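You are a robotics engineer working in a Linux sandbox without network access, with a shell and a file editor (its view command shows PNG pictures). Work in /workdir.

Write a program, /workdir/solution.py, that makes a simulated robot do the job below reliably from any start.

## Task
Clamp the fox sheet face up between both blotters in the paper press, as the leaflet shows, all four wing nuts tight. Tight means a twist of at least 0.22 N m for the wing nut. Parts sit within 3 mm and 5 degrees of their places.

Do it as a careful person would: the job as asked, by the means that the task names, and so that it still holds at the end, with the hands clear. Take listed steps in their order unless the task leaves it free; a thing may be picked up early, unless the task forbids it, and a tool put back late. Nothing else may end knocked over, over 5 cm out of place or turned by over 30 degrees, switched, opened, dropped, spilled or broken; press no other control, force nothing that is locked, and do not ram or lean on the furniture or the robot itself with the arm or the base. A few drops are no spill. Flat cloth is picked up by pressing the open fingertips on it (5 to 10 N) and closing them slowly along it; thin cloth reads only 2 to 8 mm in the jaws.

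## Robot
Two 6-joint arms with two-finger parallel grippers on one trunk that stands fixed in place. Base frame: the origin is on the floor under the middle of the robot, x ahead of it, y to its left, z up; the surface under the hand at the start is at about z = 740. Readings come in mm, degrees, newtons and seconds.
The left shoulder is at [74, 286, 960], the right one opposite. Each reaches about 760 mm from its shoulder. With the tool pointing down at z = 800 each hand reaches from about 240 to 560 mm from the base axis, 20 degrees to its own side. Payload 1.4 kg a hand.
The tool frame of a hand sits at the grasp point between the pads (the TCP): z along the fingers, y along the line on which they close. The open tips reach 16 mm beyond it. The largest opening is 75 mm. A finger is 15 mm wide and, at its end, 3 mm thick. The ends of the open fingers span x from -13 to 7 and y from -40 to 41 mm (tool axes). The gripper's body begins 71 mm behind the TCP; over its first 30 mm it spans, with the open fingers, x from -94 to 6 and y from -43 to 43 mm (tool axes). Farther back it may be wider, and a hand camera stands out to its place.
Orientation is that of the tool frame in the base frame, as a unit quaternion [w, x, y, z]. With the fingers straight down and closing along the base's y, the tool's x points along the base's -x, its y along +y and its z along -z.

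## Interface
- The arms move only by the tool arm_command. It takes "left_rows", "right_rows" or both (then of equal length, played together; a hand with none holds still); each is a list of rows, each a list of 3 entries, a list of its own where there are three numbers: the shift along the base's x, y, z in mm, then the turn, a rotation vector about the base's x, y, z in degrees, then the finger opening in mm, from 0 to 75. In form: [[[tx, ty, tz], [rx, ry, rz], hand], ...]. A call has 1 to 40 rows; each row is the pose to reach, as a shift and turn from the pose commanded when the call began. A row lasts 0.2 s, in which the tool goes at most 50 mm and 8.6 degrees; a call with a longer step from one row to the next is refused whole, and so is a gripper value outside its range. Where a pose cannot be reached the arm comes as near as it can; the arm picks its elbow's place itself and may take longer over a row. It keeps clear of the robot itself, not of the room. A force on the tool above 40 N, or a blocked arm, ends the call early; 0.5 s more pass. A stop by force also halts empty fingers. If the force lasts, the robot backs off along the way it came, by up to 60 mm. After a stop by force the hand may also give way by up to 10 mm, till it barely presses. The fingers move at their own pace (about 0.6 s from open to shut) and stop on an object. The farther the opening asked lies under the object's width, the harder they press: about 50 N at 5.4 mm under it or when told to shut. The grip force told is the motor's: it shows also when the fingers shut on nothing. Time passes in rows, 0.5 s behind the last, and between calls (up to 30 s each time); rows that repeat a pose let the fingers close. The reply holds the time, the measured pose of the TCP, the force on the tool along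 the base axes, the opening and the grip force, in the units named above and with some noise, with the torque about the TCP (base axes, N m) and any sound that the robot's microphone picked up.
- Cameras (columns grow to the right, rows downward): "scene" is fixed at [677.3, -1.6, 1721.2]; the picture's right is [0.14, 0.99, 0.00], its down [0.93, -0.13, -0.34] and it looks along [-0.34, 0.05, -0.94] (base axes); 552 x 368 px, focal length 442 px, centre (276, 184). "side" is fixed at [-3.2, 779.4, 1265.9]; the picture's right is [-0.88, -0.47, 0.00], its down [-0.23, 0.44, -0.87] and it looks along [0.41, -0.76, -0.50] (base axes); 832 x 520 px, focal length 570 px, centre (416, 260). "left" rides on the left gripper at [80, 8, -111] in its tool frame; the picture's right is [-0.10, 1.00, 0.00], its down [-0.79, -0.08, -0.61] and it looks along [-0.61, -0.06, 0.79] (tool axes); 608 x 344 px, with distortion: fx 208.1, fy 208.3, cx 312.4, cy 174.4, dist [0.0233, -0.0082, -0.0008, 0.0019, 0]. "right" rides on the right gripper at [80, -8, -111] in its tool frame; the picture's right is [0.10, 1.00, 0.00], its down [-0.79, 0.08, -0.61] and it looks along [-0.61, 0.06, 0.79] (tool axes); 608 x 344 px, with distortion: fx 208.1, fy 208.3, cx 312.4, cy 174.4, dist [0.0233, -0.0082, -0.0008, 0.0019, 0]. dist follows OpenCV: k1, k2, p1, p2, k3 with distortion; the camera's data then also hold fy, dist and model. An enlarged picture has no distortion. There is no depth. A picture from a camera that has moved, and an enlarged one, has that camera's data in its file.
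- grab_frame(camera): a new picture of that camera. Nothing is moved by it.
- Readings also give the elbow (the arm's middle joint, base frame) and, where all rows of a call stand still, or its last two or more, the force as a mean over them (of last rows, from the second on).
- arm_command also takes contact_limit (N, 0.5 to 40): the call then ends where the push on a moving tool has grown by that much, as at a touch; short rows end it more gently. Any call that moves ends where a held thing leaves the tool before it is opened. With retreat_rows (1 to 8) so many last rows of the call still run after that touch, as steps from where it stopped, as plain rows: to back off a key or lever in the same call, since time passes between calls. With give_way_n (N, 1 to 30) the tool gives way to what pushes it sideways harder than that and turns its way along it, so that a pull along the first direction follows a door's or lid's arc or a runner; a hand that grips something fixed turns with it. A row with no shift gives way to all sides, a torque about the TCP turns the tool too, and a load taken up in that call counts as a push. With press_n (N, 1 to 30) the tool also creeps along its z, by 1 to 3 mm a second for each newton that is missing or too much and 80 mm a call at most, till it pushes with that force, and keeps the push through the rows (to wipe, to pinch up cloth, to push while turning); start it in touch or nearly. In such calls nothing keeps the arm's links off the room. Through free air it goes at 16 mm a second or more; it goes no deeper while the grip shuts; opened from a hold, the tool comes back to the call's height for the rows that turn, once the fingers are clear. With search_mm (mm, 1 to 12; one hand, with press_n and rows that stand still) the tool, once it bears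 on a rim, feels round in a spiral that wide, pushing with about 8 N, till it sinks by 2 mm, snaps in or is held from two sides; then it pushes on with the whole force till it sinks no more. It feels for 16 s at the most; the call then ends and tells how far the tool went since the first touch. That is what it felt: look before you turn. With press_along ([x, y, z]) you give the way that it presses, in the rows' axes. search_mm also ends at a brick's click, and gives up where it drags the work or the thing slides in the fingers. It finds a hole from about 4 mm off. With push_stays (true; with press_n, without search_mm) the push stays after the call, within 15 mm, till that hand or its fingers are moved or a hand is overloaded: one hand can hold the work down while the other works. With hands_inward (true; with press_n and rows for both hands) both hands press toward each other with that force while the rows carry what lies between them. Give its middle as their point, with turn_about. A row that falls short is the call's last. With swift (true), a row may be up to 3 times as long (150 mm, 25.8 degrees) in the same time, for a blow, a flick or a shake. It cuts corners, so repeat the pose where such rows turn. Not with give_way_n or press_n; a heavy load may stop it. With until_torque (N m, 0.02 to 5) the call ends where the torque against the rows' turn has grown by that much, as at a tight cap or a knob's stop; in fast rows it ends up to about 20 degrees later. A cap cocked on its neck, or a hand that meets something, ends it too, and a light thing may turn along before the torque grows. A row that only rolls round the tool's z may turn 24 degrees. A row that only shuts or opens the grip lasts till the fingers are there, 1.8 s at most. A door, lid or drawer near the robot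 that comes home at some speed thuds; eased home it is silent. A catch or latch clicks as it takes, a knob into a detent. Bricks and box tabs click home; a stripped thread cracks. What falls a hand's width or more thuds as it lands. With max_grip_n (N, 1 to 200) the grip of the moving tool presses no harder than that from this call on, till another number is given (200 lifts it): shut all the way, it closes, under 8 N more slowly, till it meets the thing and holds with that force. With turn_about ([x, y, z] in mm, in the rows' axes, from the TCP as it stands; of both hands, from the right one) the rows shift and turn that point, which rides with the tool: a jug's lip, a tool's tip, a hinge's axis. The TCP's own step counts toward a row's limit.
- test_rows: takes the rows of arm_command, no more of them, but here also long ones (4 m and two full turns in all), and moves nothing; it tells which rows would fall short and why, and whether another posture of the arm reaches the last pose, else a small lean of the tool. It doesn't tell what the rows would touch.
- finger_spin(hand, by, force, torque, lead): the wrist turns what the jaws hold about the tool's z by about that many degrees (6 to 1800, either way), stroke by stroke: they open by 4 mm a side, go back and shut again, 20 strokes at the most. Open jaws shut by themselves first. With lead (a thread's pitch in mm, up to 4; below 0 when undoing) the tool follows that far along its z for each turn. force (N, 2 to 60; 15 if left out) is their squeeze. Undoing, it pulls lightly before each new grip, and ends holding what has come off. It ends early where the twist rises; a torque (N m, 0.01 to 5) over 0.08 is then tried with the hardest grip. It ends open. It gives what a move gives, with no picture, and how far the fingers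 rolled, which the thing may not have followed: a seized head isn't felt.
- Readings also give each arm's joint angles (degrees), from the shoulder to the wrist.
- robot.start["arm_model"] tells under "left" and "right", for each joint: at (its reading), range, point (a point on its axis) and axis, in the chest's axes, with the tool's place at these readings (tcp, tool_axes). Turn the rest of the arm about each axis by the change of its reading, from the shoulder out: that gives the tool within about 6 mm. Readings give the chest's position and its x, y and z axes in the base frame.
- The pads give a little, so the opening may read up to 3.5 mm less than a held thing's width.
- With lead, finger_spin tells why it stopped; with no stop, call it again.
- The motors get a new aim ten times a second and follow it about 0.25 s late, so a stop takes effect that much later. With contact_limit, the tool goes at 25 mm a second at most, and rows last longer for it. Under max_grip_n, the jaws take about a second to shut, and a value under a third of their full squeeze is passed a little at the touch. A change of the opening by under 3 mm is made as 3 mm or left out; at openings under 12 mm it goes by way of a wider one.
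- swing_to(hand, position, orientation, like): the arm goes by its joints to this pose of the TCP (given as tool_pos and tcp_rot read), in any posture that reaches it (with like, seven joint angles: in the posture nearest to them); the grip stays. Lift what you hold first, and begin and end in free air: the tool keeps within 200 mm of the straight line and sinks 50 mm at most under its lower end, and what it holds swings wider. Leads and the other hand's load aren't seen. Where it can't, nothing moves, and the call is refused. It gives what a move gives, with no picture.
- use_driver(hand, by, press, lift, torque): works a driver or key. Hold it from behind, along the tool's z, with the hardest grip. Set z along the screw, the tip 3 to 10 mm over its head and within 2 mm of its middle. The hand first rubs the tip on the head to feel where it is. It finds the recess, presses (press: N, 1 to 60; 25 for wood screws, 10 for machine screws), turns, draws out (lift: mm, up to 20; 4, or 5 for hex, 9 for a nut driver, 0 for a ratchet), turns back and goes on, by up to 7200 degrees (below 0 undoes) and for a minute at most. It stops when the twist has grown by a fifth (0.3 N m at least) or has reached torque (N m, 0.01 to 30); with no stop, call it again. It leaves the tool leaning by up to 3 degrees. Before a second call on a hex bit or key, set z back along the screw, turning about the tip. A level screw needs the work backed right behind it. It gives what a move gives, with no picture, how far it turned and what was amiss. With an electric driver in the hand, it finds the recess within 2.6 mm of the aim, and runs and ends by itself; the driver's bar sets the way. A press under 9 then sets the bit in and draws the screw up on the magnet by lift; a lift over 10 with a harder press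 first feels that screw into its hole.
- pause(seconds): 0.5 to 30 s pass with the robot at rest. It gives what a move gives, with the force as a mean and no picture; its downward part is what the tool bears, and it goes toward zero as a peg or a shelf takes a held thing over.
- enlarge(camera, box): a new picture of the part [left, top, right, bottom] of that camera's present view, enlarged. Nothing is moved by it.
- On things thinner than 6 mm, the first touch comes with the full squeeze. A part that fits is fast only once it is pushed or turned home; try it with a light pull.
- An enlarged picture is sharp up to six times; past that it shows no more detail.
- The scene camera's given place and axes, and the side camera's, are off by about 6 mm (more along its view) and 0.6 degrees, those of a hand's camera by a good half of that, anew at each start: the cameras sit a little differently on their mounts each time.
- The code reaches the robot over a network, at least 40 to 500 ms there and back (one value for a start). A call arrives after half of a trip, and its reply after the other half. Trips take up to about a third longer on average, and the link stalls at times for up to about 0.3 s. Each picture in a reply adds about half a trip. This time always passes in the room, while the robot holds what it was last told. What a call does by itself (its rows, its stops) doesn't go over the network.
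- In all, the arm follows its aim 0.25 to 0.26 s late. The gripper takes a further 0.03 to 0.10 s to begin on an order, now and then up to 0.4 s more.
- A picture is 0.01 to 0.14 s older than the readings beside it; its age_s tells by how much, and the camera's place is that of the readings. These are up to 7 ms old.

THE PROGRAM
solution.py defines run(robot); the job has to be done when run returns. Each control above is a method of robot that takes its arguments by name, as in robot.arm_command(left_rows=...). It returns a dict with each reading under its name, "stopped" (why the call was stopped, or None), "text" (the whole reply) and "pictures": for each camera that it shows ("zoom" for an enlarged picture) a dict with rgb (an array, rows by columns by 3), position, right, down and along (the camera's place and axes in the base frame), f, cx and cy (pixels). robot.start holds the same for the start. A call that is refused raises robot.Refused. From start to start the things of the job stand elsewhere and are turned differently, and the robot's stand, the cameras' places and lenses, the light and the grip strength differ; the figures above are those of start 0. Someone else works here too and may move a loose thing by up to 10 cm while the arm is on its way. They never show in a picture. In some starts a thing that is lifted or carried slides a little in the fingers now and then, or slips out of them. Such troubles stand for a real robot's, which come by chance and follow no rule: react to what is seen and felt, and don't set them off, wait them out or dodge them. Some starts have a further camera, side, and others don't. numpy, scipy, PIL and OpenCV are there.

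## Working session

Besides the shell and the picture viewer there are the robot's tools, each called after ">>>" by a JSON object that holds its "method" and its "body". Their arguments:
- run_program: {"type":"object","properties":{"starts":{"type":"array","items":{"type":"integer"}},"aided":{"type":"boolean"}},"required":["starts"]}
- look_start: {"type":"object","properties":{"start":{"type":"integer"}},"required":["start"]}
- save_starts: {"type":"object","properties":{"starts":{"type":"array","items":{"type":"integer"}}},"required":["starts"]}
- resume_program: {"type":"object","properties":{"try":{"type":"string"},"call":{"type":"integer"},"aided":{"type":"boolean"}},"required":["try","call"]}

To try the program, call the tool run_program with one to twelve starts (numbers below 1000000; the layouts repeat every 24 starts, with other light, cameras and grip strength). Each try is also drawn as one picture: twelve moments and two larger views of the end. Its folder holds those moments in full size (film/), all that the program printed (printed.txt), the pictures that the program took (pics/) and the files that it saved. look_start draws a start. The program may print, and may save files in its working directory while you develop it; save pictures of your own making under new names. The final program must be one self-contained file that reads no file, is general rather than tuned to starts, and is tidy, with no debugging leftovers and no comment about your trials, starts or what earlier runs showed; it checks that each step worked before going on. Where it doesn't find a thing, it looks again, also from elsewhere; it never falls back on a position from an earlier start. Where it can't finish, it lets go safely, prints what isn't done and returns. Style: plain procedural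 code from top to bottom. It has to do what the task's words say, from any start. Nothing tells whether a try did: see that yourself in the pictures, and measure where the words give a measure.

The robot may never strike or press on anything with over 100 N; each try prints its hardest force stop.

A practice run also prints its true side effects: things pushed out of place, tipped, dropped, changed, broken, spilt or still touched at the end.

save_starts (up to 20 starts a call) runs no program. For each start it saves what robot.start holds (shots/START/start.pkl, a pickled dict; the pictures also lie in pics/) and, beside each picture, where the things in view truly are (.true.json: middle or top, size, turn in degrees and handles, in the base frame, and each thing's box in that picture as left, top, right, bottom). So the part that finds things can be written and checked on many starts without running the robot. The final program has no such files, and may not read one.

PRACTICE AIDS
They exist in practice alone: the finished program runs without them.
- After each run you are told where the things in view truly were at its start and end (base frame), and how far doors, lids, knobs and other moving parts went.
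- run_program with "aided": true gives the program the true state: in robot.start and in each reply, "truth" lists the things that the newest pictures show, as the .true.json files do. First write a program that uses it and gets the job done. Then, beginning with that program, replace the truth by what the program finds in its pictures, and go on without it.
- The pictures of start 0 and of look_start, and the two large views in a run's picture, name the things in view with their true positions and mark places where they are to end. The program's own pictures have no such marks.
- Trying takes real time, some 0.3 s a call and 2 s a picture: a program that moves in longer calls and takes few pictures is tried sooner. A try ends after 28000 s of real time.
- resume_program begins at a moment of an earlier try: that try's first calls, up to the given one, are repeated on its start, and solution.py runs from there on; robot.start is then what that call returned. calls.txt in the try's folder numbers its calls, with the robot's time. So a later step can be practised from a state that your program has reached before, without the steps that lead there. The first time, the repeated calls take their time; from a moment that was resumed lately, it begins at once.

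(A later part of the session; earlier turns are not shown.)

```bash
cd /workdir; cat src/c_vis.py src/d_shapes.py
```

```text
# ---------------------------------------------------------------- pictures

def camera_pose(picture):
    axes = np.c_[picture["right"], picture["down"], picture["along"]]
    return pose(Rotation.from_matrix(axes).as_matrix(), picture["position"])


def make_view(picture, T):
    return SimpleNamespace(image=picture["rgb"].astype("f4"), T=T, f=picture["f"],
                           centre=np.array([picture["cx"], picture["cy"]]), screens=[])


def project(view, P):
    Q = (np.asarray(P, float) - view.T[:3, 3]) @ view.T[:3, :3]
    return Q[..., :2] / np.maximum(Q[..., 2:], 1) * view.f + view.centre


def back_project(view, pixels, z):
    """Where the rays through the pixels meet the level z."""
    xy = (np.asarray(pixels, float) - view.centre) / view.f
    rays = np.concatenate([xy, np.ones_like(xy[..., :1])], -1) @ view.T[:3, :3].T
    return view.T[:3, 3] + rays * (z - view.T[2, 3]) / rays[..., 2:]


def sample(image, pixels):
    grid = (pixels.reshape(len(pixels), -1, 2) - 0.5).astype("f4")
    values = cv2.remap(image, grid, None, cv2.INTER_LINEAR, borderMode=cv2.BORDER_REPLICATE)
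    return values.reshape(pixels.shape[:-1] + image.shape[2:])


def enlarged(camera, T, points, pad):
    """An enlarged picture, from a camera at pose T, that holds the points and pad mm round them."""
    whole = make_view(job.robot.start["pictures"][camera], T)
    size = np.array(whole.image.shape[1::-1], float)
    points = np.reshape(points, (-1, 3))
    pixels = project(whole, points)
    border = pad * whole.f / max(60, apply(inv(T), points)[:, 2].mean())
    low, high = np.clip(pixels.min(0) - border, 0, size), np.clip(pixels.max(0) + border, 0, size)
    half = size / 2 * np.clip(((high - low) / size).max(), 1 / 6, 0.97)
    middle = np.clip((low + high) / 2, half, size - half)
    box = [int(round(v)) for v in np.r_[middle - half, middle + half]]
    return make_view(job.robot.enlarge(camera=camera, box=box)["pictures"]["zoom"], T)


def finger_bodies(arm):
    rim = np.array([[7, 0, 17], [-6, 0, 17], [7, 4, 17], [-6, 4, 17], [7, 17, -30], [7, 0, -30],
                    [-48, 0, -30], [-48, 8, -30]]) + arm.gap / 2 * Y
    return [apply(tool_pose(arm), rim * [1, side, 1]) for side in (1, -1)]


def arm_bodies(arm, q):
    """Convex bodies round the gripper, its camera and the forearm."""
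    T, joints = true_pose(arm, q), chain(arm, q + arm.errors[:6])[0] + arm.errors[12:15]
    return [apply(T, block((52, 45), -200, -30) - 45 * X), apply(T, block((55, 20), -142, -100) + 55 * X),
            (joints[2:5, None] + 36 * np.vstack([np.eye(3), -np.eye(3)])).reshape(-1, 3)]


def scene_view(points, pad):
    view = enlarged("scene", job.scene_pose, points, pad)
    for arm in job.arms:
        view.screens += finger_bodies(arm) + arm_bodies(arm, arm.q)
    return view


def hand_view(arm, points, pad):
    view = enlarged(arm.name, tool_pose(arm) @ camera_mount(arm), points, pad)
    view.screens = finger_bodies(arm)
    return view


def in_sight(view, P, border=3):
    pixels = project(view, P)
    return ((pixels > border) & (pixels < np.array(view.image.shape[1::-1]) - border)).all(-1)


# ---------------------------------------------------------------- colours

def tints(colour):
    """Logarithms of red over green, blue over green, and green."""
    logs = np.log(colour + 4)
    return logs[..., 0] - logs[..., 1], logs[..., 2] - logs[..., 1], logs[..., 1]


def woody(colour):
    red, blue, _ = tints(colour)
    return ramp(red - blue, 0.10, 0.22) * ramp(red, 0.0, 0.06)


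def brassy(colour):
    red, blue, _ = tints(colour)
    return ramp(-blue, 0.12, 0.35) * ramp(-blue - 1.5 * red, -0.05, 0.12)


def bluish(colour):
    red, blue, _ = tints(colour)
    return ramp(blue - red, 0.2, 0.32) * ramp(blue, 0.04, 0.1)


def steely(colour):
    return ramp(colour[..., 2] / (colour[..., 0] + 10), 0.6, 0.85) * ramp(colour[..., 2], 40, 90)


def greenness(colour):
    red, blue, _ = tints(colour)
    return -red - blue / 2


def darkness(colour):
    return (5.5 - tints(colour)[2]) * (1 - woody(colour) / 4)


def contrast(a, b):
    return np.abs(a - b).sum(-1) / (a + b + 20).sum(-1)


# An edge rule rates the colours just inside, on and just outside a supposed edge.

def dark_line(inside, on, outside):
    sides = np.minimum(inside[..., 1], outside[..., 1])
    return np.clip((sides - on[..., 1]) / (sides + 10), 0, 1) * np.maximum(woody(inside), woody(outside))


def any_edge(inside, on, outside):
    return contrast(inside, outside)


def dark_inside(inside, on, outside):
    return np.maximum((outside - inside).sum(-1), 0) / (inside + outside + 20).sum(-1)


def green_inside(inside, on, outside):
    return contrast(inside, outside) * ramp(greenness(inside) - greenness(outside), 0, 0.08) * (1 - woody(outside))


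def bluer(a, b):
    (red, blue, _), (other_red, other_blue, _) = tints(a), tints(b)
    return ramp(blue - red - other_blue + other_red, 0.05, 0.18) * ramp(blue - red, 0, 0.12)


def blue_inside(inside, on, outside):
    return contrast(inside, outside) * np.maximum(bluish(inside), bluer(inside, outside))


def blue_outside(inside, on, outside):
    return contrast(inside, outside) * bluer(outside, inside)


def shaded_outside(inside, on, outside):
    (red, blue, green), (other_red, other_blue, other_green) = tints(inside), tints(outside)
    step = green - np.minimum(other_green, tints(on)[2])
    return step * (1 - ramp(np.abs(blue - red - other_blue + other_red), 0.08, 0.16))


def wood_inside(inside, on, outside):
    return contrast(inside, outside) * woody(inside)


def wood_outside(inside, on, outside):
    return contrast(inside, outside) * woody(outside)


def brass_inside(inside, on, outside):
    return contrast(inside, outside) * np.maximum(brassy(inside) - 0.7 * brassy(outside), 0)


# ---------------------------------------------------------------- shapes

def corners(half, z=0.0):
    a, b = half[:2]
    return np.array([[a, b, z], [-a, b, z], [-a, -b, z], [a, -b, z]], float)


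def along_sides(points, count, closed=True):
    """Points on the sides of a polygon and the directions of these sides."""
    starts, ends = (points, np.roll(points, -1, 0)) if closed else (points[:-1], points[1:])
    share = ((np.arange(count) + 0.5) / count)[:, None]
    P = starts[:, None] + (ends - starts)[:, None] * share
    return P.reshape(-1, 3), np.repeat(unit(ends - starts), count, 0)


def circle(centre, radius, count):
    angles = np.arange(count) * 2 * np.pi / count
    outward = np.c_[np.cos(angles), np.sin(angles), 0 * angles]
    return centre + radius * outward, np.cross(Z, outward)


def cylinder(radius, low, high):
    return np.vstack([circle(z * Z, radius, 32)[0] for z in (low, high)])


def block(half, low, high):
    return np.vstack([corners(half, low), corners(half, high)])


def picture_plane(eye, P, middle):
    """P as seen from the eye, in mm across the line of sight to the middle; anticlockwise stays so."""
    back = unit(eye - middle)
    across = unit(np.cross([0.6, 0.8, 0] if abs(back[2]) > 0.7 else Z, back))
    Q = (P - eye) @ np.c_[across, np.cross(back, across), back]
    return Q[:, :2] * np.linalg.norm(eye - middle) / np.maximum(-Q[:, 2:], 1)


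def rim_of(points):
    return cv2.convexHull(points.astype("f4"), returnPoints=False)[:, 0]


def uncovered(eye, P, parts, margin):
    """Which of the points lie outside the outlines of the convex parts."""
    free, spots = np.ones(len(P), bool), picture_plane(eye, P, P.mean(0))
    for part in parts:
        rim = picture_plane(eye, part, P.mean(0))
        rim = rim[rim_of(rim)]
        side = unit(np.roll(rim, -1, 0) - rim)
        free &= ((spots[:, None] - rim) * np.c_[side[:, 1], -side[:, 0]]).sum(2).max(1) > margin
    return free


def silhouette(eye, parts, step):
    """Points and directions on the outline of a body made of convex parts."""
    points, directions = [], []
    for i, part in enumerate(parts):
        rim = part[rim_of(picture_plane(eye, part, part.mean(0)))]
        sides = np.roll(rim, -1, 0) - rim
        ends = np.cumsum(np.linalg.norm(sides, axis=1))
        marks = np.arange(step / 2, ends[-1], step)
        side = np.searchsorted(ends, marks)
        D = unit(sides[side])
        P = rim[side] + sides[side] - D * (ends[side] - marks)[:, None]
        free = uncovered(eye, P, parts[:i] + parts[i + 1:], step / 3)
        points.append(P[free])
        directions.append(D[free])
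    return np.vstack(points), np.vstack(directions)


def make_kind(body, likeness, rule, step, marks=()):
    """A kind of part: convex pieces, the look of its outline, and edges marked on its top."""
    points = np.vstack(body)
    return SimpleNamespace(body=body, likeness=likeness, rule=rule, step=step, marks=marks,
                           middle=(points.max(0) + points.min(0)) / 2, half=np.ptp(points, axis=0) / 2)


WING = np.array([[x, y, z] for y in (-1.8, 1.8) for x, z in
                 ((5.9, 2.3), (13.2, 4.4), (19.8, 12.6), (17.3, 20.2), (11.6, 20.2), (6.1, 10.1))])
NUT = make_kind([cylinder(7.9, 0, 10.3), WING, WING * [-1, 1, 1]], brassy, brass_inside, 1.2,
                [circle(10.3 * Z, 4.35, 20) + (dark_inside,)])
WASHER = make_kind([cylinder(11, -4, 4)], darkness, dark_inside, 1.5, [circle(4 * Z, 4.4, 20) + (any_edge,)])
PLATE = make_kind([block(PRESS, 0, PLATE_THICK), block(HANDLE, PLATE_THICK, HANDLE_TOP)], woody, any_edge, 8,
                  [circle(stud + PLATE_THICK * Z, 5, 12) + (dark_inside,) for stud in STUDS])
BASE = make_kind([block(PRESS, -17, 0)], woody, None, 8, [along_sides(corners(OUTLINE), 30) + (dark_line,)])
BLOTTER = make_kind([block((83, 62), -1, 1)], bluish, blue_inside, 5)
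FOX = make_kind([block((74, 52.5), -0.3, 0.3)], None, any_edge, 5)


def edges_of(kind, eye):
    """The edges (points, directions, rule) that a part shows to an eye given in its own axes."""
    edges = [silhouette(eye, kind.body, kind.step) + (kind.rule,)] if kind.rule else []
    for P, D, rule in kind.marks:
        if unit(eye - P[0])[2] > 0.3:
            free = uncovered(eye, P, kind.body[1:], kind.step / 3)
            edges.append((P[free], D[free], rule))
    return edges


# ---------------------------------------------------------------- fitting shapes to pictures

def outward(view, T, P, D):
    """The pixels of the points P, which run anticlockwise along D as seen, and their outward normals."""
    pixels = project(view, apply(T, P))
    tangent = unit(project(view, apply(T, P + 0.1 * D)) - pixels)
    return pixels, np.c_[-tangent[:, 1], tangent[:, 0]]


def find_edges(view, T, P, D, rule, span):
    """Seeks edges up to span pixels across the projected points: their places, normals and strengths."""
    pixels, normal = outward(view, T, P, D)
    steps = np.arange(-int(2 * span) - 5, int(2 * span) + 6) / 2
    spots = (pixels[:, None, None] + steps[:, None, None] * normal[:, None, None]
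             + np.array([[-1.5], [0], [1.5]]) * (normal[:, ::-1] * [1, -1])[:, None, None])
    profile = sample(view.image, spots).mean(2)
    score, steps = rule(profile[:, :-8], profile[:, 4:-4], profile[:, 8:]), steps[4:-4]
    peaks = score[:, 1:-1] * (score[:, 1:-1] >= np.maximum(score[:, :-2], score[:, 2:]))
    best, each = np.argmax(peaks * (1 - 0.6 * (steps[1:-1] / span) ** 2), 1), np.arange(len(P))
    a, b, c = (score[each, best + i] for i in range(3))
    offset = steps[best + 1] + 0.25 * np.clip((a - c) / (a - 2 * b + c - 1e-9), -1, 1)
    if rule is not dark_line:
        across = profile[each[:, None], best[:, None] + np.arange(11)]
        change = across[:, -1:] - across[:, :1]
        mix = ((across - across[:, :1]) * change).sum(2) / ((change ** 2).sum(2) + 1)
        offset = steps[best + 1] + (5.5 - np.clip(mix, 0, 1).sum(1)) / 2
    return pixels + offset[:, None] * normal, normal, ramp(peaks[each, best], 0.025, 0.1)


def fit(view, T, shape, spread, spans, prior=None):
    """Moves the pose T until the shape's edges lie on those in the view.

    The shape is a kind of part or a list of edges; spread tells how far the pose may leave
    the prior. Returns the pose and the share of the visible edge points that were found.
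    """
    prior, stiffness = T if prior is None else prior, 1 / np.square(spread)
    for span in spans:
        seen, total = [], 0
        for P, D, rule in shape if isinstance(shape, list) else edges_of(shape, apply(inv(T), view.T[:3, 3])):
            total += len(P)
            if len(P):
                shown = in_sight(view, apply(T, P)) & uncovered(view.T[:3, 3], apply(T, P), view.screens, 0.5)
                if shown.any():
                    seen.append((P[shown],) + find_edges(view, T, P[shown], D[shown], rule, span))
        if not seen:
            return T, 0.0
        P, spots, normal, strength = (np.concatenate(column) for column in zip(*seen))

        def misses(U):
            return ((project(view, apply(U, P)) - spots) * normal).sum(1)

        for step in range(6):
            miss = misses(T)
            J = np.array([misses(twisted(T, 0.01 * e)) - miss for e in np.eye(6)]).T / 0.01
            scale = max(0.8, 0.7 * span * 0.6 ** step)
            weight = strength / (1 + (miss / scale) ** 2) ** 2 / max(1, scale) ** 2
            T = twisted(T, -np.linalg.solve(J.T @ (J * weight[:, None]) + np.diag(stiffness),
                                            J.T @ (weight * miss) + between(prior, T) * stiffness))
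    slack = max(1.5, 0.25 * pixels_per_mm(view, T))
    job.last_fit = view, spots, strength, strength * (np.abs(misses(T)) < slack)  # DEV
    return T, float(np.sum(strength * (np.abs(misses(T)) < slack)) / max(len(P), 0.4 * total))


def pixels_per_mm(view, T):
    return view.f / max(50, apply(inv(view.T), T[:3, 3])[2])


def best_overlaps(view, kind, guesses, reach):
    """The guesses, each moved level by up to reach mm to where it covers the most likeness; best first."""
    scale = pixels_per_mm(view, guesses[0])
    step = max(1.0, reach * scale / 15)
    shifts = np.stack(np.meshgrid(*[np.arange(-15, 16) * step] * 2), -1).reshape(-1, 1, 2)
    likeness = cv2.GaussianBlur(kind.likeness(view.image).astype("f4"), (0, 0), 0.6 * step)
    depth, rated = max(1.3 * step, kind.step * scale * 0.7), []
    for T in guesses:
        pixels, normal = outward(view, T, *silhouette(apply(inv(T), view.T[:3, 3]), kind.body, 2 * kind.step))
        inner, outer = (sample(likeness, pixels + side * depth * normal + shifts) for side in (-1, 1))
        score = np.clip(inner - outer, -0.4, 0.4).mean(1)
        spot = project(view, T[:3, 3]) + shifts[score.argmax(), 0]
        rated.append((score.max(), pose(T[:3, :3], back_project(view, spot, T[2, 3]))))
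    return [T for score, T in sorted(rated, key=lambda r: -r[0])]


def best_fit(view, kind, guesses, reach, spread, enough=0.85):
    """The best of the fits that begin at the guesses and seek edges up to reach mm away."""
    first = max(4, min(22, reach * pixels_per_mm(view, guesses[0])))
    spans = [first, 0.6 * first + 1, 0.3 * first + 1.5, 3, 2]
    best = (guesses[0], -1.0)
    for T in guesses:
        best = max(best, fit(view, T, kind, spread, spans), key=lambda result: result[1])
        if best[1] > enough:
            break
    fit(view, best[0], kind, spread, [2])  # DEV
    return best


def locate(view, kind, guesses, reach, spread, tries=3):
    """The pose of a part that lies within reach mm of one of the guesses, and how well it fits."""
    return best_fit(view, kind, best_overlaps(view, kind, guesses, reach)[:tries], 1 + reach / 6, spread)


def nudged(T):
    return [T @ flat(x, y, 0) for x, y in ((0, 0), (4, 0), (-4, 0), (0, 4), (0, -4))]


def swivelled(T, angles):
    return [pose(rot(Z, a) @ T[:3, :3], T[:3, 3]) for a in angles]
```

```bash
cd /workdir; cat src/e_survey.py src/f_cal.py src/g_grip.py
```

```text
# ---------------------------------------------------------------- finding the things

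MAP = np.stack(np.meshgrid(np.arange(180, 820, 2.0), np.arange(-600, 820, 2.0), indexing="ij"), -1)
# Where the sheets stand in their rack, in the order in which they are laid.
SLOTS = [(BLOTTER, 2, 67), (FOX, 49, 57.5), (BLOTTER, -48, 67)]


def new_part(kind, T, state="loose"):
    return SimpleNamespace(kind=kind, T=T, state=state, offset=np.zeros(3))


def box_of(part):
    return part.T @ flat(*part.kind.middle), part.kind.half


def stud_foot(i):
    return apply(job.base, STUDS[i])


def obstacles():
    """Boxes (pose, half sizes) round everything that the arms must keep clear of."""
    if not job.surveyed:
        return {"unknown": (flat(750, 0, 750), (500, 1200, 130))}
    boxes = {"table": (job.board @ flat(200, 0, -58), (410, 1200, 50)),
             "board": (job.board @ flat(0, 0, -20), (*BOARD, 20)),
             "leaflet": (job.board @ pose(rot(Y, 31), [255, 60, 120]), (6, 270, 165)),
             "shirts": (job.board @ flat(100, -850, 40), (250, 380, 60)),
             "base": (job.base @ flat(0, 0, -11), (*PRESS, 11)),
             "rack": (job.rack @ flat(0, 0, 14), (50, 70, 14))}
    for i, stud in enumerate(STUDS):
        boxes["stud%d" % i] = (job.base @ flat(*stud + STUD_HEIGHT / 2 * Z), (4, 4, STUD_HEIGHT / 2))
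    if job.plate.state != "held":
        boxes["plate"] = (job.plate.T @ flat(0, 0, PLATE_THICK / 2), (*PRESS, PLATE_THICK / 2))
        boxes["handle"] = (job.plate.T @ flat(0, 0, HANDLE_TOP / 2), (*HANDLE, HANDLE_TOP / 2))
    for part in job.sheets + job.washers + job.nuts:
        if part.state != "held":
            boxes[name_of(part)] = box_of(part)
    return boxes


def name_of(part):
    return "handle" if part is job.plate else "part%d" % id(part)


def map_points(z):
    return np.dstack([MAP, np.full(MAP.shape[:2], z)])


def top_down(view, z):
    """The view drawn as a map of the level z, and which of the map's cells it shows."""
    return sample(view.image, project(view, map_points(z))), in_sight(view, map_points(z))


def masked_mean(values, mask, kernel):
    total, weight = (cv2.filter2D(a.astype("f4"), -1, kernel.astype("f4"), borderType=cv2.BORDER_CONSTANT)
                     for a in (values * mask, mask))
    return total / np.maximum(weight, 0.5 * kernel.sum())


def peaks(score, apart, count):
    """Map cells of the highest scores, at least so many mm apart."""
    score, cells = score.copy(), []
    for _ in range(count):
        cell = np.unravel_index(score.argmax(), score.shape)
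        if score[cell] > 0:
            cells.append(cell)
        score[np.linalg.norm(MAP - MAP[cell], axis=2) < apart] = 0
    return cells


def rectangles(evidence, half, z, yaws, allowed, count):
    """Poses of the rectangles that best match a map of evidence for (1) and against (-1) them."""
    reach = 2 * int(np.hypot(*half) / 2) + 20
    offsets = np.stack(np.meshgrid(*[np.arange(-reach, reach + 1, 2.0)] * 2, indexing="ij"), -1)
    scores = []
    for yaw in yaws:
        beyond = (np.abs(offsets @ rot(Z, yaw)[:2, :2]) - half).max(-1)
        kernel = np.where(beyond < 0, 1, -1.0 * (beyond < 18)).astype("f4")
        scores.append(cv2.filter2D(evidence.astype("f4"), -1, kernel, borderType=cv2.BORDER_CONSTANT))
    scores = np.array(scores)
    return [flat(*MAP[cell], z, yaws[scores[:, cell[0], cell[1]].argmax()])
            for cell in peaks(scores.max(0) * allowed, 150, count)]


def over_board(points, margin):
    return (np.abs(apply(inv(job.board), points)[..., :2]) < np.add(BOARD, margin)).all(-1)


def find_board(view):
    image, shown = top_down(view, BOARD_Z)
    bare = shown & (woody(image) < 0.2) & (bluish(image) < 0.2) & (image[..., 1] > 30)
    near = (np.abs(MAP - [490, 100]) < [200, 350]).all(-1)
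    table, board = np.percentile(greenness(image)[bare & near], [15, 85])
    evidence = (2 * ramp(greenness(image), table, board) - 1) * bare
    boards = rectangles(evidence, BOARD, BOARD_Z, np.arange(-8, 8.1, 1), near, 1)
    if not boards:
        raise Trouble("the drawing board was not found")
    rim = [along_sides(corners(BOARD), 40) + (green_inside,)]
    job.board = fit(view, boards[0], rim, [10, 10, 0.01, 0.01, 0.01, 2], [6, 4, 2])[0]


def wooden_rectangles(view):
    image, shown = top_down(view, 762)
    wood = np.maximum(woody(image), bluish(image) * (job.sheets[0].state == "laid"))
    evidence = (2 * wood - 1) * shown * (apply(inv(job.board), map_points(762))[..., 0] > -BOARD[0] - 25)
    return rectangles(evidence, PRESS, 762, np.arange(0, 180, 5), over_board(map_points(762), 60), 3)


def whole_board(margin):
    return apply(job.board, corners(np.add(BOARD, margin)))


def locate_base(view, guess, reach):
    return locate(view, BASE, swivelled(guess, (0, -4, 4)), reach, [30, 30, 30, 5, 5, 5])


def locate_plate(view, guess, reach):
    """The plate as it lies like the guess, or tilted from that where this fits clearly better."""
    guesses = nudged(best_overlaps(view, PLATE, swivelled(guess, (0, -4, 4)), reach)[0])
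    level, level_fit = best_fit(view, PLATE, guesses, 5, [30, 30, 3, 0.3, 0.3, 5], 0.94)
    tilted, tilted_fit = best_fit(view, PLATE, [level] + guesses, 5, [30, 30, 4, 3, 3, 5], max(0.85, level_fit - 0.02))
    return (tilted, tilted_fit) if tilted_fit > level_fit + 0.03 else (level, level_fit)


def find_base(view):
    for T in wooden_rectangles(view):
        close = scene_view(apply(T, corners(PRESS)), 35)
        base, found = locate_base(close, levelled(T, BASE_Z), 30)
        show("base", close, T[:3, 3], found)  # DEV
        if found > 0.6:
            return base
    return None


def find_plate(view):
    """The plate on the board or, once it is laid, on the press."""
    laid = job.plate.state == "laid"
    for T in wooden_rectangles(view):
        if laid or np.linalg.norm((T - job.base)[:2, 3]) > 120:
            close = scene_view(apply(T, corners(PRESS)), 35)
            plate, found = locate_plate(close, levelled(T, job.plate.T[2, 3] if laid else BOARD_Z), 30)
            show("plate", close, T[:3, 3], found)  # DEV
            if found > 0.55:
                return plate
    return None


def slot_pose(rack, index):
    kind, y, z = SLOTS[index]
    return rack @ pose(rot(X, 2 if kind is FOX else -2) @ np.c_[-X, Z, Y], [0, y, z])


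def find_rack(view):
    """Finds the rack by the blotters that stand in it; returns its pose or None."""
    standing = [i for i in (0, 2) if job.sheets[i].state == "racked"]
    blotters = make_kind([apply(slot_pose(np.eye(4), i), BLOTTER.body[0]) for i in standing], bluish, blue_inside, 5)
    image, shown = top_down(view, 830)
    allowed = shown & over_board(map_points(830), 30) & (box_distance(job.base, (*PRESS, 99), map_points(830)) > 30)
    for cell in peaks(cv2.GaussianBlur((bluish(image) * allowed).astype("f4"), (0, 0), 20), 100, 2):
        guesses = [flat(*MAP[cell], BOARD_Z, yaw) @ flat(*-blotters.middle * [1, 1, 0]) for yaw in range(-24, 25, 4)]
        close = scene_view(apply(guesses[6], np.vstack(blotters.body)), 45)
        rack, found = locate(close, blotters, guesses, 45, [30, 30, 2, 1, 1, 5])
        show("rack", close, rack[:3, 3], heading(rack[:3, 0]), found)  # DEV
        if found > 0.35:
            return levelled(rack, BOARD_Z)
    return None


def hidden_by_things(view, z, on_plate):
    """Which cells of the map of the level z are covered by the large things or hidden behind them."""
    bodies = [apply(job.plate.T, PLATE.body[1]), apply(job.rack, block((70, 70), 0, 28))]
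    bodies += [apply(sheet.T, sheet.kind.body[0]) for sheet in job.sheets if sheet.state == "racked"]
    bodies += [apply(job.base, cylinder(20, 0, 45) + stud) for stud in STUDS]
    bodies += [] if on_plate else [apply(job.base, BASE.body[0]), apply(job.plate.T, PLATE.body[0])]
    mask = np.zeros(view.image.shape[:2], "u1")
    for body in bodies + view.screens:
        if apply(inv(view.T), body)[:, 2].min() > 20:
            cv2.fillConvexPoly(mask, cv2.convexHull(project(view, body).astype("i4")), 1)
    return sample(mask.astype("f4"), project(view, map_points(z))) > 0.1


def over_plate(points):
    return (np.abs(apply(inv(job.plate.T), points)[..., :2]) < PRESS).all(-1)


def resting_poses(kind, x, y):
    """The ways in which a nut or a washer can lie at this place, and how far a fit may leave them."""
    level = BOARD_Z if over_board([x, y, BOARD_Z], 0) else TABLE_Z
    if over_plate([x, y, BOARD_Z]):
        level = job.plate.T[2, 3] + PLATE_THICK
    if kind is NUT:
        upright = [flat(x, y, level, yaw) for yaw in range(0, 180, 15)]
        lying = [flat(x, y, level + 8, yaw) @ pose(rot(X, -90), -10 * Y) for yaw in range(0, 360, 15)]
        return upright + lying, [20, 20, 1.5, 4, 4, 15]
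    beyond = np.abs(apply(inv(job.board), [x, y, BOARD_Z])[:2]) - BOARD
    if abs(beyond.max()) > 14 or level > BOARD_Z:
        return [flat(x, y, level + 4)], [20, 20, 1.5, 2, 2, 1]
    poses = [flat(x, y, BOARD_Z + 4), flat(x, y, TABLE_Z + 4)]
    for axis in np.flatnonzero(beyond > -14):
        downhill = job.board[:3, axis] * np.sign(([x, y, BOARD_Z] - job.board[:3, 3]) @ job.board[:3, axis])
        poses += [pose(rot(np.cross(Z, downhill), tilt), [x, y, BOARD_Z + 1.5]) for tilt in (22, 40)]
    return poses, [20, 20, 1.5, 10, 10, 10]


def find_small(view, look, kind, parts, on_plate=False):
    """Adds to the parts the loose nuts or washers that the view shows, each confirmed by a closer look."""
    z = job.plate.T[2, 3] + PLATE_THICK + 6 if on_plate else BOARD_Z + 6
    image, shown = top_down(view, z)
    shown &= ~hidden_by_things(view, z, on_plate) & (over_plate(map_points(z)) == on_plate)
    radius = np.hypot(*np.mgrid[-30:31:2, -30:31:2])
    inner = 10 if kind is WASHER else 14
    values = kind.likeness(image)
    score = (masked_mean(values, shown, radius < inner)
             - masked_mean(values, shown, (radius > inner + 4) & (radius < inner + 12)))
    if kind is WASHER and not on_plate:
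        score *= 1 - ramp(cv2.blur(brassy(image).astype("f4"), (9, 9)), 0.05, 0.2)
    local = apply(inv(job.board), map_points(z))
    allowed = shown & over_board(map_points(z), 130) & (local[..., 0] > -BOARD[0] - 45) & (local[..., 0] < BOARD[0] + 22)
    for cell in peaks((score - 0.08) * allowed, 20, 9):
        if len(parts) == 4:
            break
        if any(np.linalg.norm(MAP[cell] - box_of(part)[0][:2, 3]) < 14 for part in parts):
            continue
        guesses, spread = resting_poses(kind, *MAP[cell])
        close = look([*MAP[cell], z], 35)
        T, found = locate(close, kind, guesses, 14, spread, 4)
        show("small", close, MAP[cell], score[cell], T[:3, 3], tilt_of(T), found)  # DEV
        if found > 0.55 and all(np.linalg.norm(T[:3, 3] - part.T[:3, 3]) > 12 for part in parts):
            parts.append(new_part(kind, T))


def viewpoints():
    """Wide views of the board, each with a way to look closer: from the fixed camera, then from the hands."""
    for _ in range(2):
        yield scene_view(whole_board(100), 0), scene_view
    for arm, y in ((job.arms[0], 430), (job.arms[0], 130), (job.arms[1], -130), (job.arms[1], -330)):
        if not arm.held:
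            travel(arm, pose(pointing_down(0, -20), [370, y, 960]), 75)
            yield hand_view(arm, whole_board(100), 0), lambda points, pad: hand_view(arm, points, pad)
            park(arm)


def search(finder, name):
    for view, _ in viewpoints():
        T = finder(view)
        if T is not None:
            return T
    raise Trouble("the %s was not found" % name)


def search_small(kind, parts, everywhere):
    """Finds the loose washers or nuts anew."""
    parts[:] = [part for part in parts if part.state != "loose"]
    for view, look in viewpoints():
        for on_plate in (False, True):
            if len(parts) < 4:
                find_small(view, look, kind, parts, on_plate)
        if len(parts) == 4 or not everywhere:
            return


def press_parts():
    return [part for part in job.sheets + [job.plate] + job.washers + job.nuts if part.state in ("laid", "on")]


def press_is_at(base):
    """Notes a new place of the base and of all that is on it; the base looks the same from both ends."""
    base = base @ flat(0, 0, 0, 180 * (base[:3, 0] @ job.base[:3, 0] < 0))
    for part in press_parts():
        part.T = base @ inv(job.base) @ part.T
    job.base = base


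def level_camera():
    """Finds the board and the base, and corrects the fixed camera so that the base is level and at its height."""
    find_board(scene_view(map_points(BOARD_Z)[::30, ::30], 0))
    base = search(find_base, "press base")
    job.base = levelled(base, BASE_Z)
    job.scene_pose = job.base @ inv(base) @ job.scene_pose
    find_board(scene_view(whole_board(100), 0))


def survey():
    """Finds all the things where they are now."""
    for arm in job.arms:
        park(arm)
    if job.base is None:
        level_camera()
    elif job.plate.state == "laid":
        plate = levelled(search(find_plate, "press"), BASE_Z)
        press_is_at(plate)
    else:
        press_is_at(levelled(search(find_base, "press base"), BASE_Z))
    if job.plate.state == "loose":
        job.plate.T = search(find_plate, "plate")
    if job.sheets[2].state == "racked":
        job.rack = search(find_rack, "rack of sheets")
    for i, sheet in enumerate(job.sheets):
        sheet.T = slot_pose(job.rack, i) if sheet.state == "racked" else sheet.T
    if job.closed:
        check_studs()
    search_small(WASHER, job.washers, job.plate.state == "laid")
    search_small(NUT, job.nuts, job.plate.state == "laid")
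    job.surveyed = True


# ---------------------------------------------------------------- calibration

def finger_edges():
    """The outlines of the fully open fingers as the hand's camera sees them."""
    rim = np.array([[5, 17.8, -35], [5.5, 7.45, -11.4], [5.5, 2.55, 15.5], [5.5, 0, 15.5],
                    [-5.8, -0.2, 16], [-30, 0.5, -11]]) + 37.5 * Y
    P, D = along_sides(rim, 7, closed=False)
    return [(P, D, dark_inside), (P * [1, -1, 1], D * [-1, 1, -1], dark_inside)]


def calibration_poses(arm):
    """A few widely different postures from which the hand's camera sees the press base."""
    options = []
    for distance in (240, 310, 380, 450):
        for yaw, lean, sway in itertools.product(range(-150, 151, 25), (-15, 5, 25), (-30, -15, 0, 15, 30)):
            R = rot(X, sway) @ pointing_down(yaw, lean)
            sight = R @ [-0.45, 0, 0.89]
            T = pose(R, job.base[:3, 3] - distance * sight - R @ arm.mount[:3, 3])
            q, room = joints_for(arm, T)
            if sight[2] < -0.58 and room > 4 and clearance(arm_balls(arm, q, 75)) > 45:
                options.append((q, T))
        if distance > 300 and len(options) > 20:
            break
    if len(options) < 5:
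        raise Trouble("the %s hand cannot look at the press base" % arm.name)
    scale = np.array([1, 1, 1, 1.5, 1.5, 0.6])
    chosen = [min(options, key=lambda o: o[0][5])]
    while len(chosen) < 5:
        chosen.append(max(options, key=lambda o: min(np.linalg.norm((o[0] - c[0]) * scale) for c in chosen)))
    return sorted(chosen, key=lambda o: o[0][5])


def solve_errors(arm, sightings, mounts):
    """Fits the arm's errors to where its camera truly was, and to where that sees the fingertips."""
    tips = np.median([apply(inv(M), [0, 0, 10]) for M in mounts], axis=0) if mounts else None

    def misses(errors):
        arm.errors = errors
        mount = camera_mount(arm)
        terms = [between(true_pose(arm, q, play), camera @ inv(mount)) / ([0.8] * 3 + [0.15] * 3)
                 for q, play, camera in sightings]
        if mounts:
            terms.append((apply(mount, tips) - [0, 0, 10]) / 0.05)
        return np.concatenate(terms + [errors / ERROR_SPREAD])

    result = least_squares(misses, arm.errors, x_scale=ERROR_SPREAD, loss="soft_l1", f_scale=3, ftol=1e-4)
    arm.errors = result.x
    log("cal", arm.name, len(sightings), len(mounts), result.x, "rms", np.sqrt(np.mean(result.fun ** 2)))  # DEV


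def calibrate(arm):
    sightings, mounts = [], []
    fingertips = [[6, 45, 16], [6, -45, 16], [6, 55, -30], [6, -55, -30]]
    for q, T in calibration_poses(arm):
        travel(arm, T if joints_for(arm, T)[1] > 0 else true_pose(arm, q), 75)
        note(job.robot.pause(seconds=0.5))
        view = hand_view(arm, np.vstack([apply(job.base, corners(PRESS)), apply(tool_pose(arm), fingertips)]), 15)
        seen, found = locate_base(view, job.base, 55)
        show("cal", view, found)  # DEV
        if found > 0.5:
            sightings.append((arm.q, arm.play, job.base @ inv(seen) @ view.T))
        view.T, view.screens = arm.mount, []
        seen, found = fit(view, np.eye(4), finger_edges(), [6, 6, 6, 0.3, 0.3, 0.3], [16, 10, 6, 3, 2])
        log("tips", between(np.eye(4), seen), found)  # DEV
        if found > 0.7:
            mounts.append(inv(seen) @ arm.mount)
        if len(sightings) == 1:
            solve_errors(arm, sightings, mounts)
    if len(sightings) < 3 or not mounts:
        raise Trouble("the %s hand's camera could not be calibrated" % arm.name)
    solve_errors(arm, sightings, mounts)
    arm.calibrated = True


# ---------------------------------------------------------------- taking and holding

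TIP_CORNERS = np.array([[6.0, 0, 17], [-5.5, 0, 17]])


def tips_round(point, R, level):
    """The tool pose with the very ends of the fingers round the point and down on the level."""
    T = pose(R, point - R @ [0.3 + 4 * -R[2, 0], 0, 13])
    return shifted(T, (level - apply(T, TIP_CORNERS)[:, 2].min()) * Z)


def room_along(arm, poses):
    return min(joints_for(arm, T)[1] for T in poses)


def room_for(arm, T, opening, skip, load=None, lift=45):
    """How much room to spare the hand has at T and above it; the fingers' ends may be on the surface."""
    q, room = joints_for(arm, T)
    if room > 1:
        room = min(room, joints_for(arm, shifted(T, lift * Z))[1] + 1)
    if room <= 1:
        return room - 1
    balls = arm_balls(arm, q, opening, load)
    ends = np.linalg.norm(balls[:, :3] - apply(T, 17 * Z), axis=1) < opening / 2 + 22
    floors = ("table", "board", "base", "plate")
    return min(room - 1, clearance(balls[~ends], skip) - 5, 2 * clearance(balls[ends], tuple(skip) + floors) - 3,
               4 * clearance(balls[ends] + [0, 0, 7, 0], skip) - 6)


def look_at(arm, part, spread, reach=18, guesses=None):
    """Finds a loose part anew with the hand's camera."""
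    view = hand_view(arm, apply(part.T, np.vstack(part.kind.body)), reach + 4)
    T, found = locate(view, part.kind, guesses or [part.T], reach, spread)
    show("look", view, between(part.T, T), found)  # DEV
    if found < 0.5:
        raise Trouble("a part is not where it was seen")
    part.T = T


def rise(arm, height, speed=15):
    return glide(arm, shifted(tool_pose(arm), height * Z), speed=speed)


def push(arm, shift, speed=4):
    """Shifts the commanded pose, whatever the tool meets: the soft arm then presses or drags."""
    count = int(np.linalg.norm(shift) / speed) + 1
    return checked(send(arm, [shifted(arm.command, shift * (i + 1) / count) for i in range(count)]))


def bear_down(arm, T, depth=4):
    """Goes straight to T and on downward until the soft arm rests lightly on what is there."""
    checked(glide(arm, T, shifted(T, -depth * Z), speed=7))
    for _ in range(4):
        before = tool_pose(arm)[2, 3]
        if before > T[2, 3] - depth + 3.5 and arm.force[2] > 2.5:
            return
        push(arm, -3 * Z)
        log("bear", tool_pose(arm)[2, 3] - T[2, 3], arm.force)  # DEV
        if before - tool_pose(arm)[2, 3] < 0.6:
            return


def take_hold(arm, part, width, slack=3.5):
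    """Shuts the fingers on a part and notes how it lies in the hand."""
    gap = fingers(arm, 0)
    log("gap", gap, width)  # DEV
    if not width - slack - 1 < gap < width + 1.5:
        raise Trouble("the fingers did not close on the part as they should")
    arm.held, arm.hold, part.state = part, inv(tool_pose(arm)) @ part.T, "held"
    carry(arm, arm.hold)


def carry(arm, hold):
    half = arm.held.kind.half
    step = max(8, half.max() / 4)
    points = box_points(np.maximum(half - 3, 0), step) + arm.held.kind.middle
    arm.hold, arm.load = hold, np.c_[apply(hold, points), np.full(len(points), 3.0)]


def holder_of(part):
    return next(arm for arm in job.arms if arm.held is part)


def let_go(arm, opening, state="loose"):
    fingers(arm, opening)
    if arm.held:
        arm.held.T, arm.held.state = tool_pose(arm) @ arm.hold, state
    arm.held = arm.hold = arm.load = None
```

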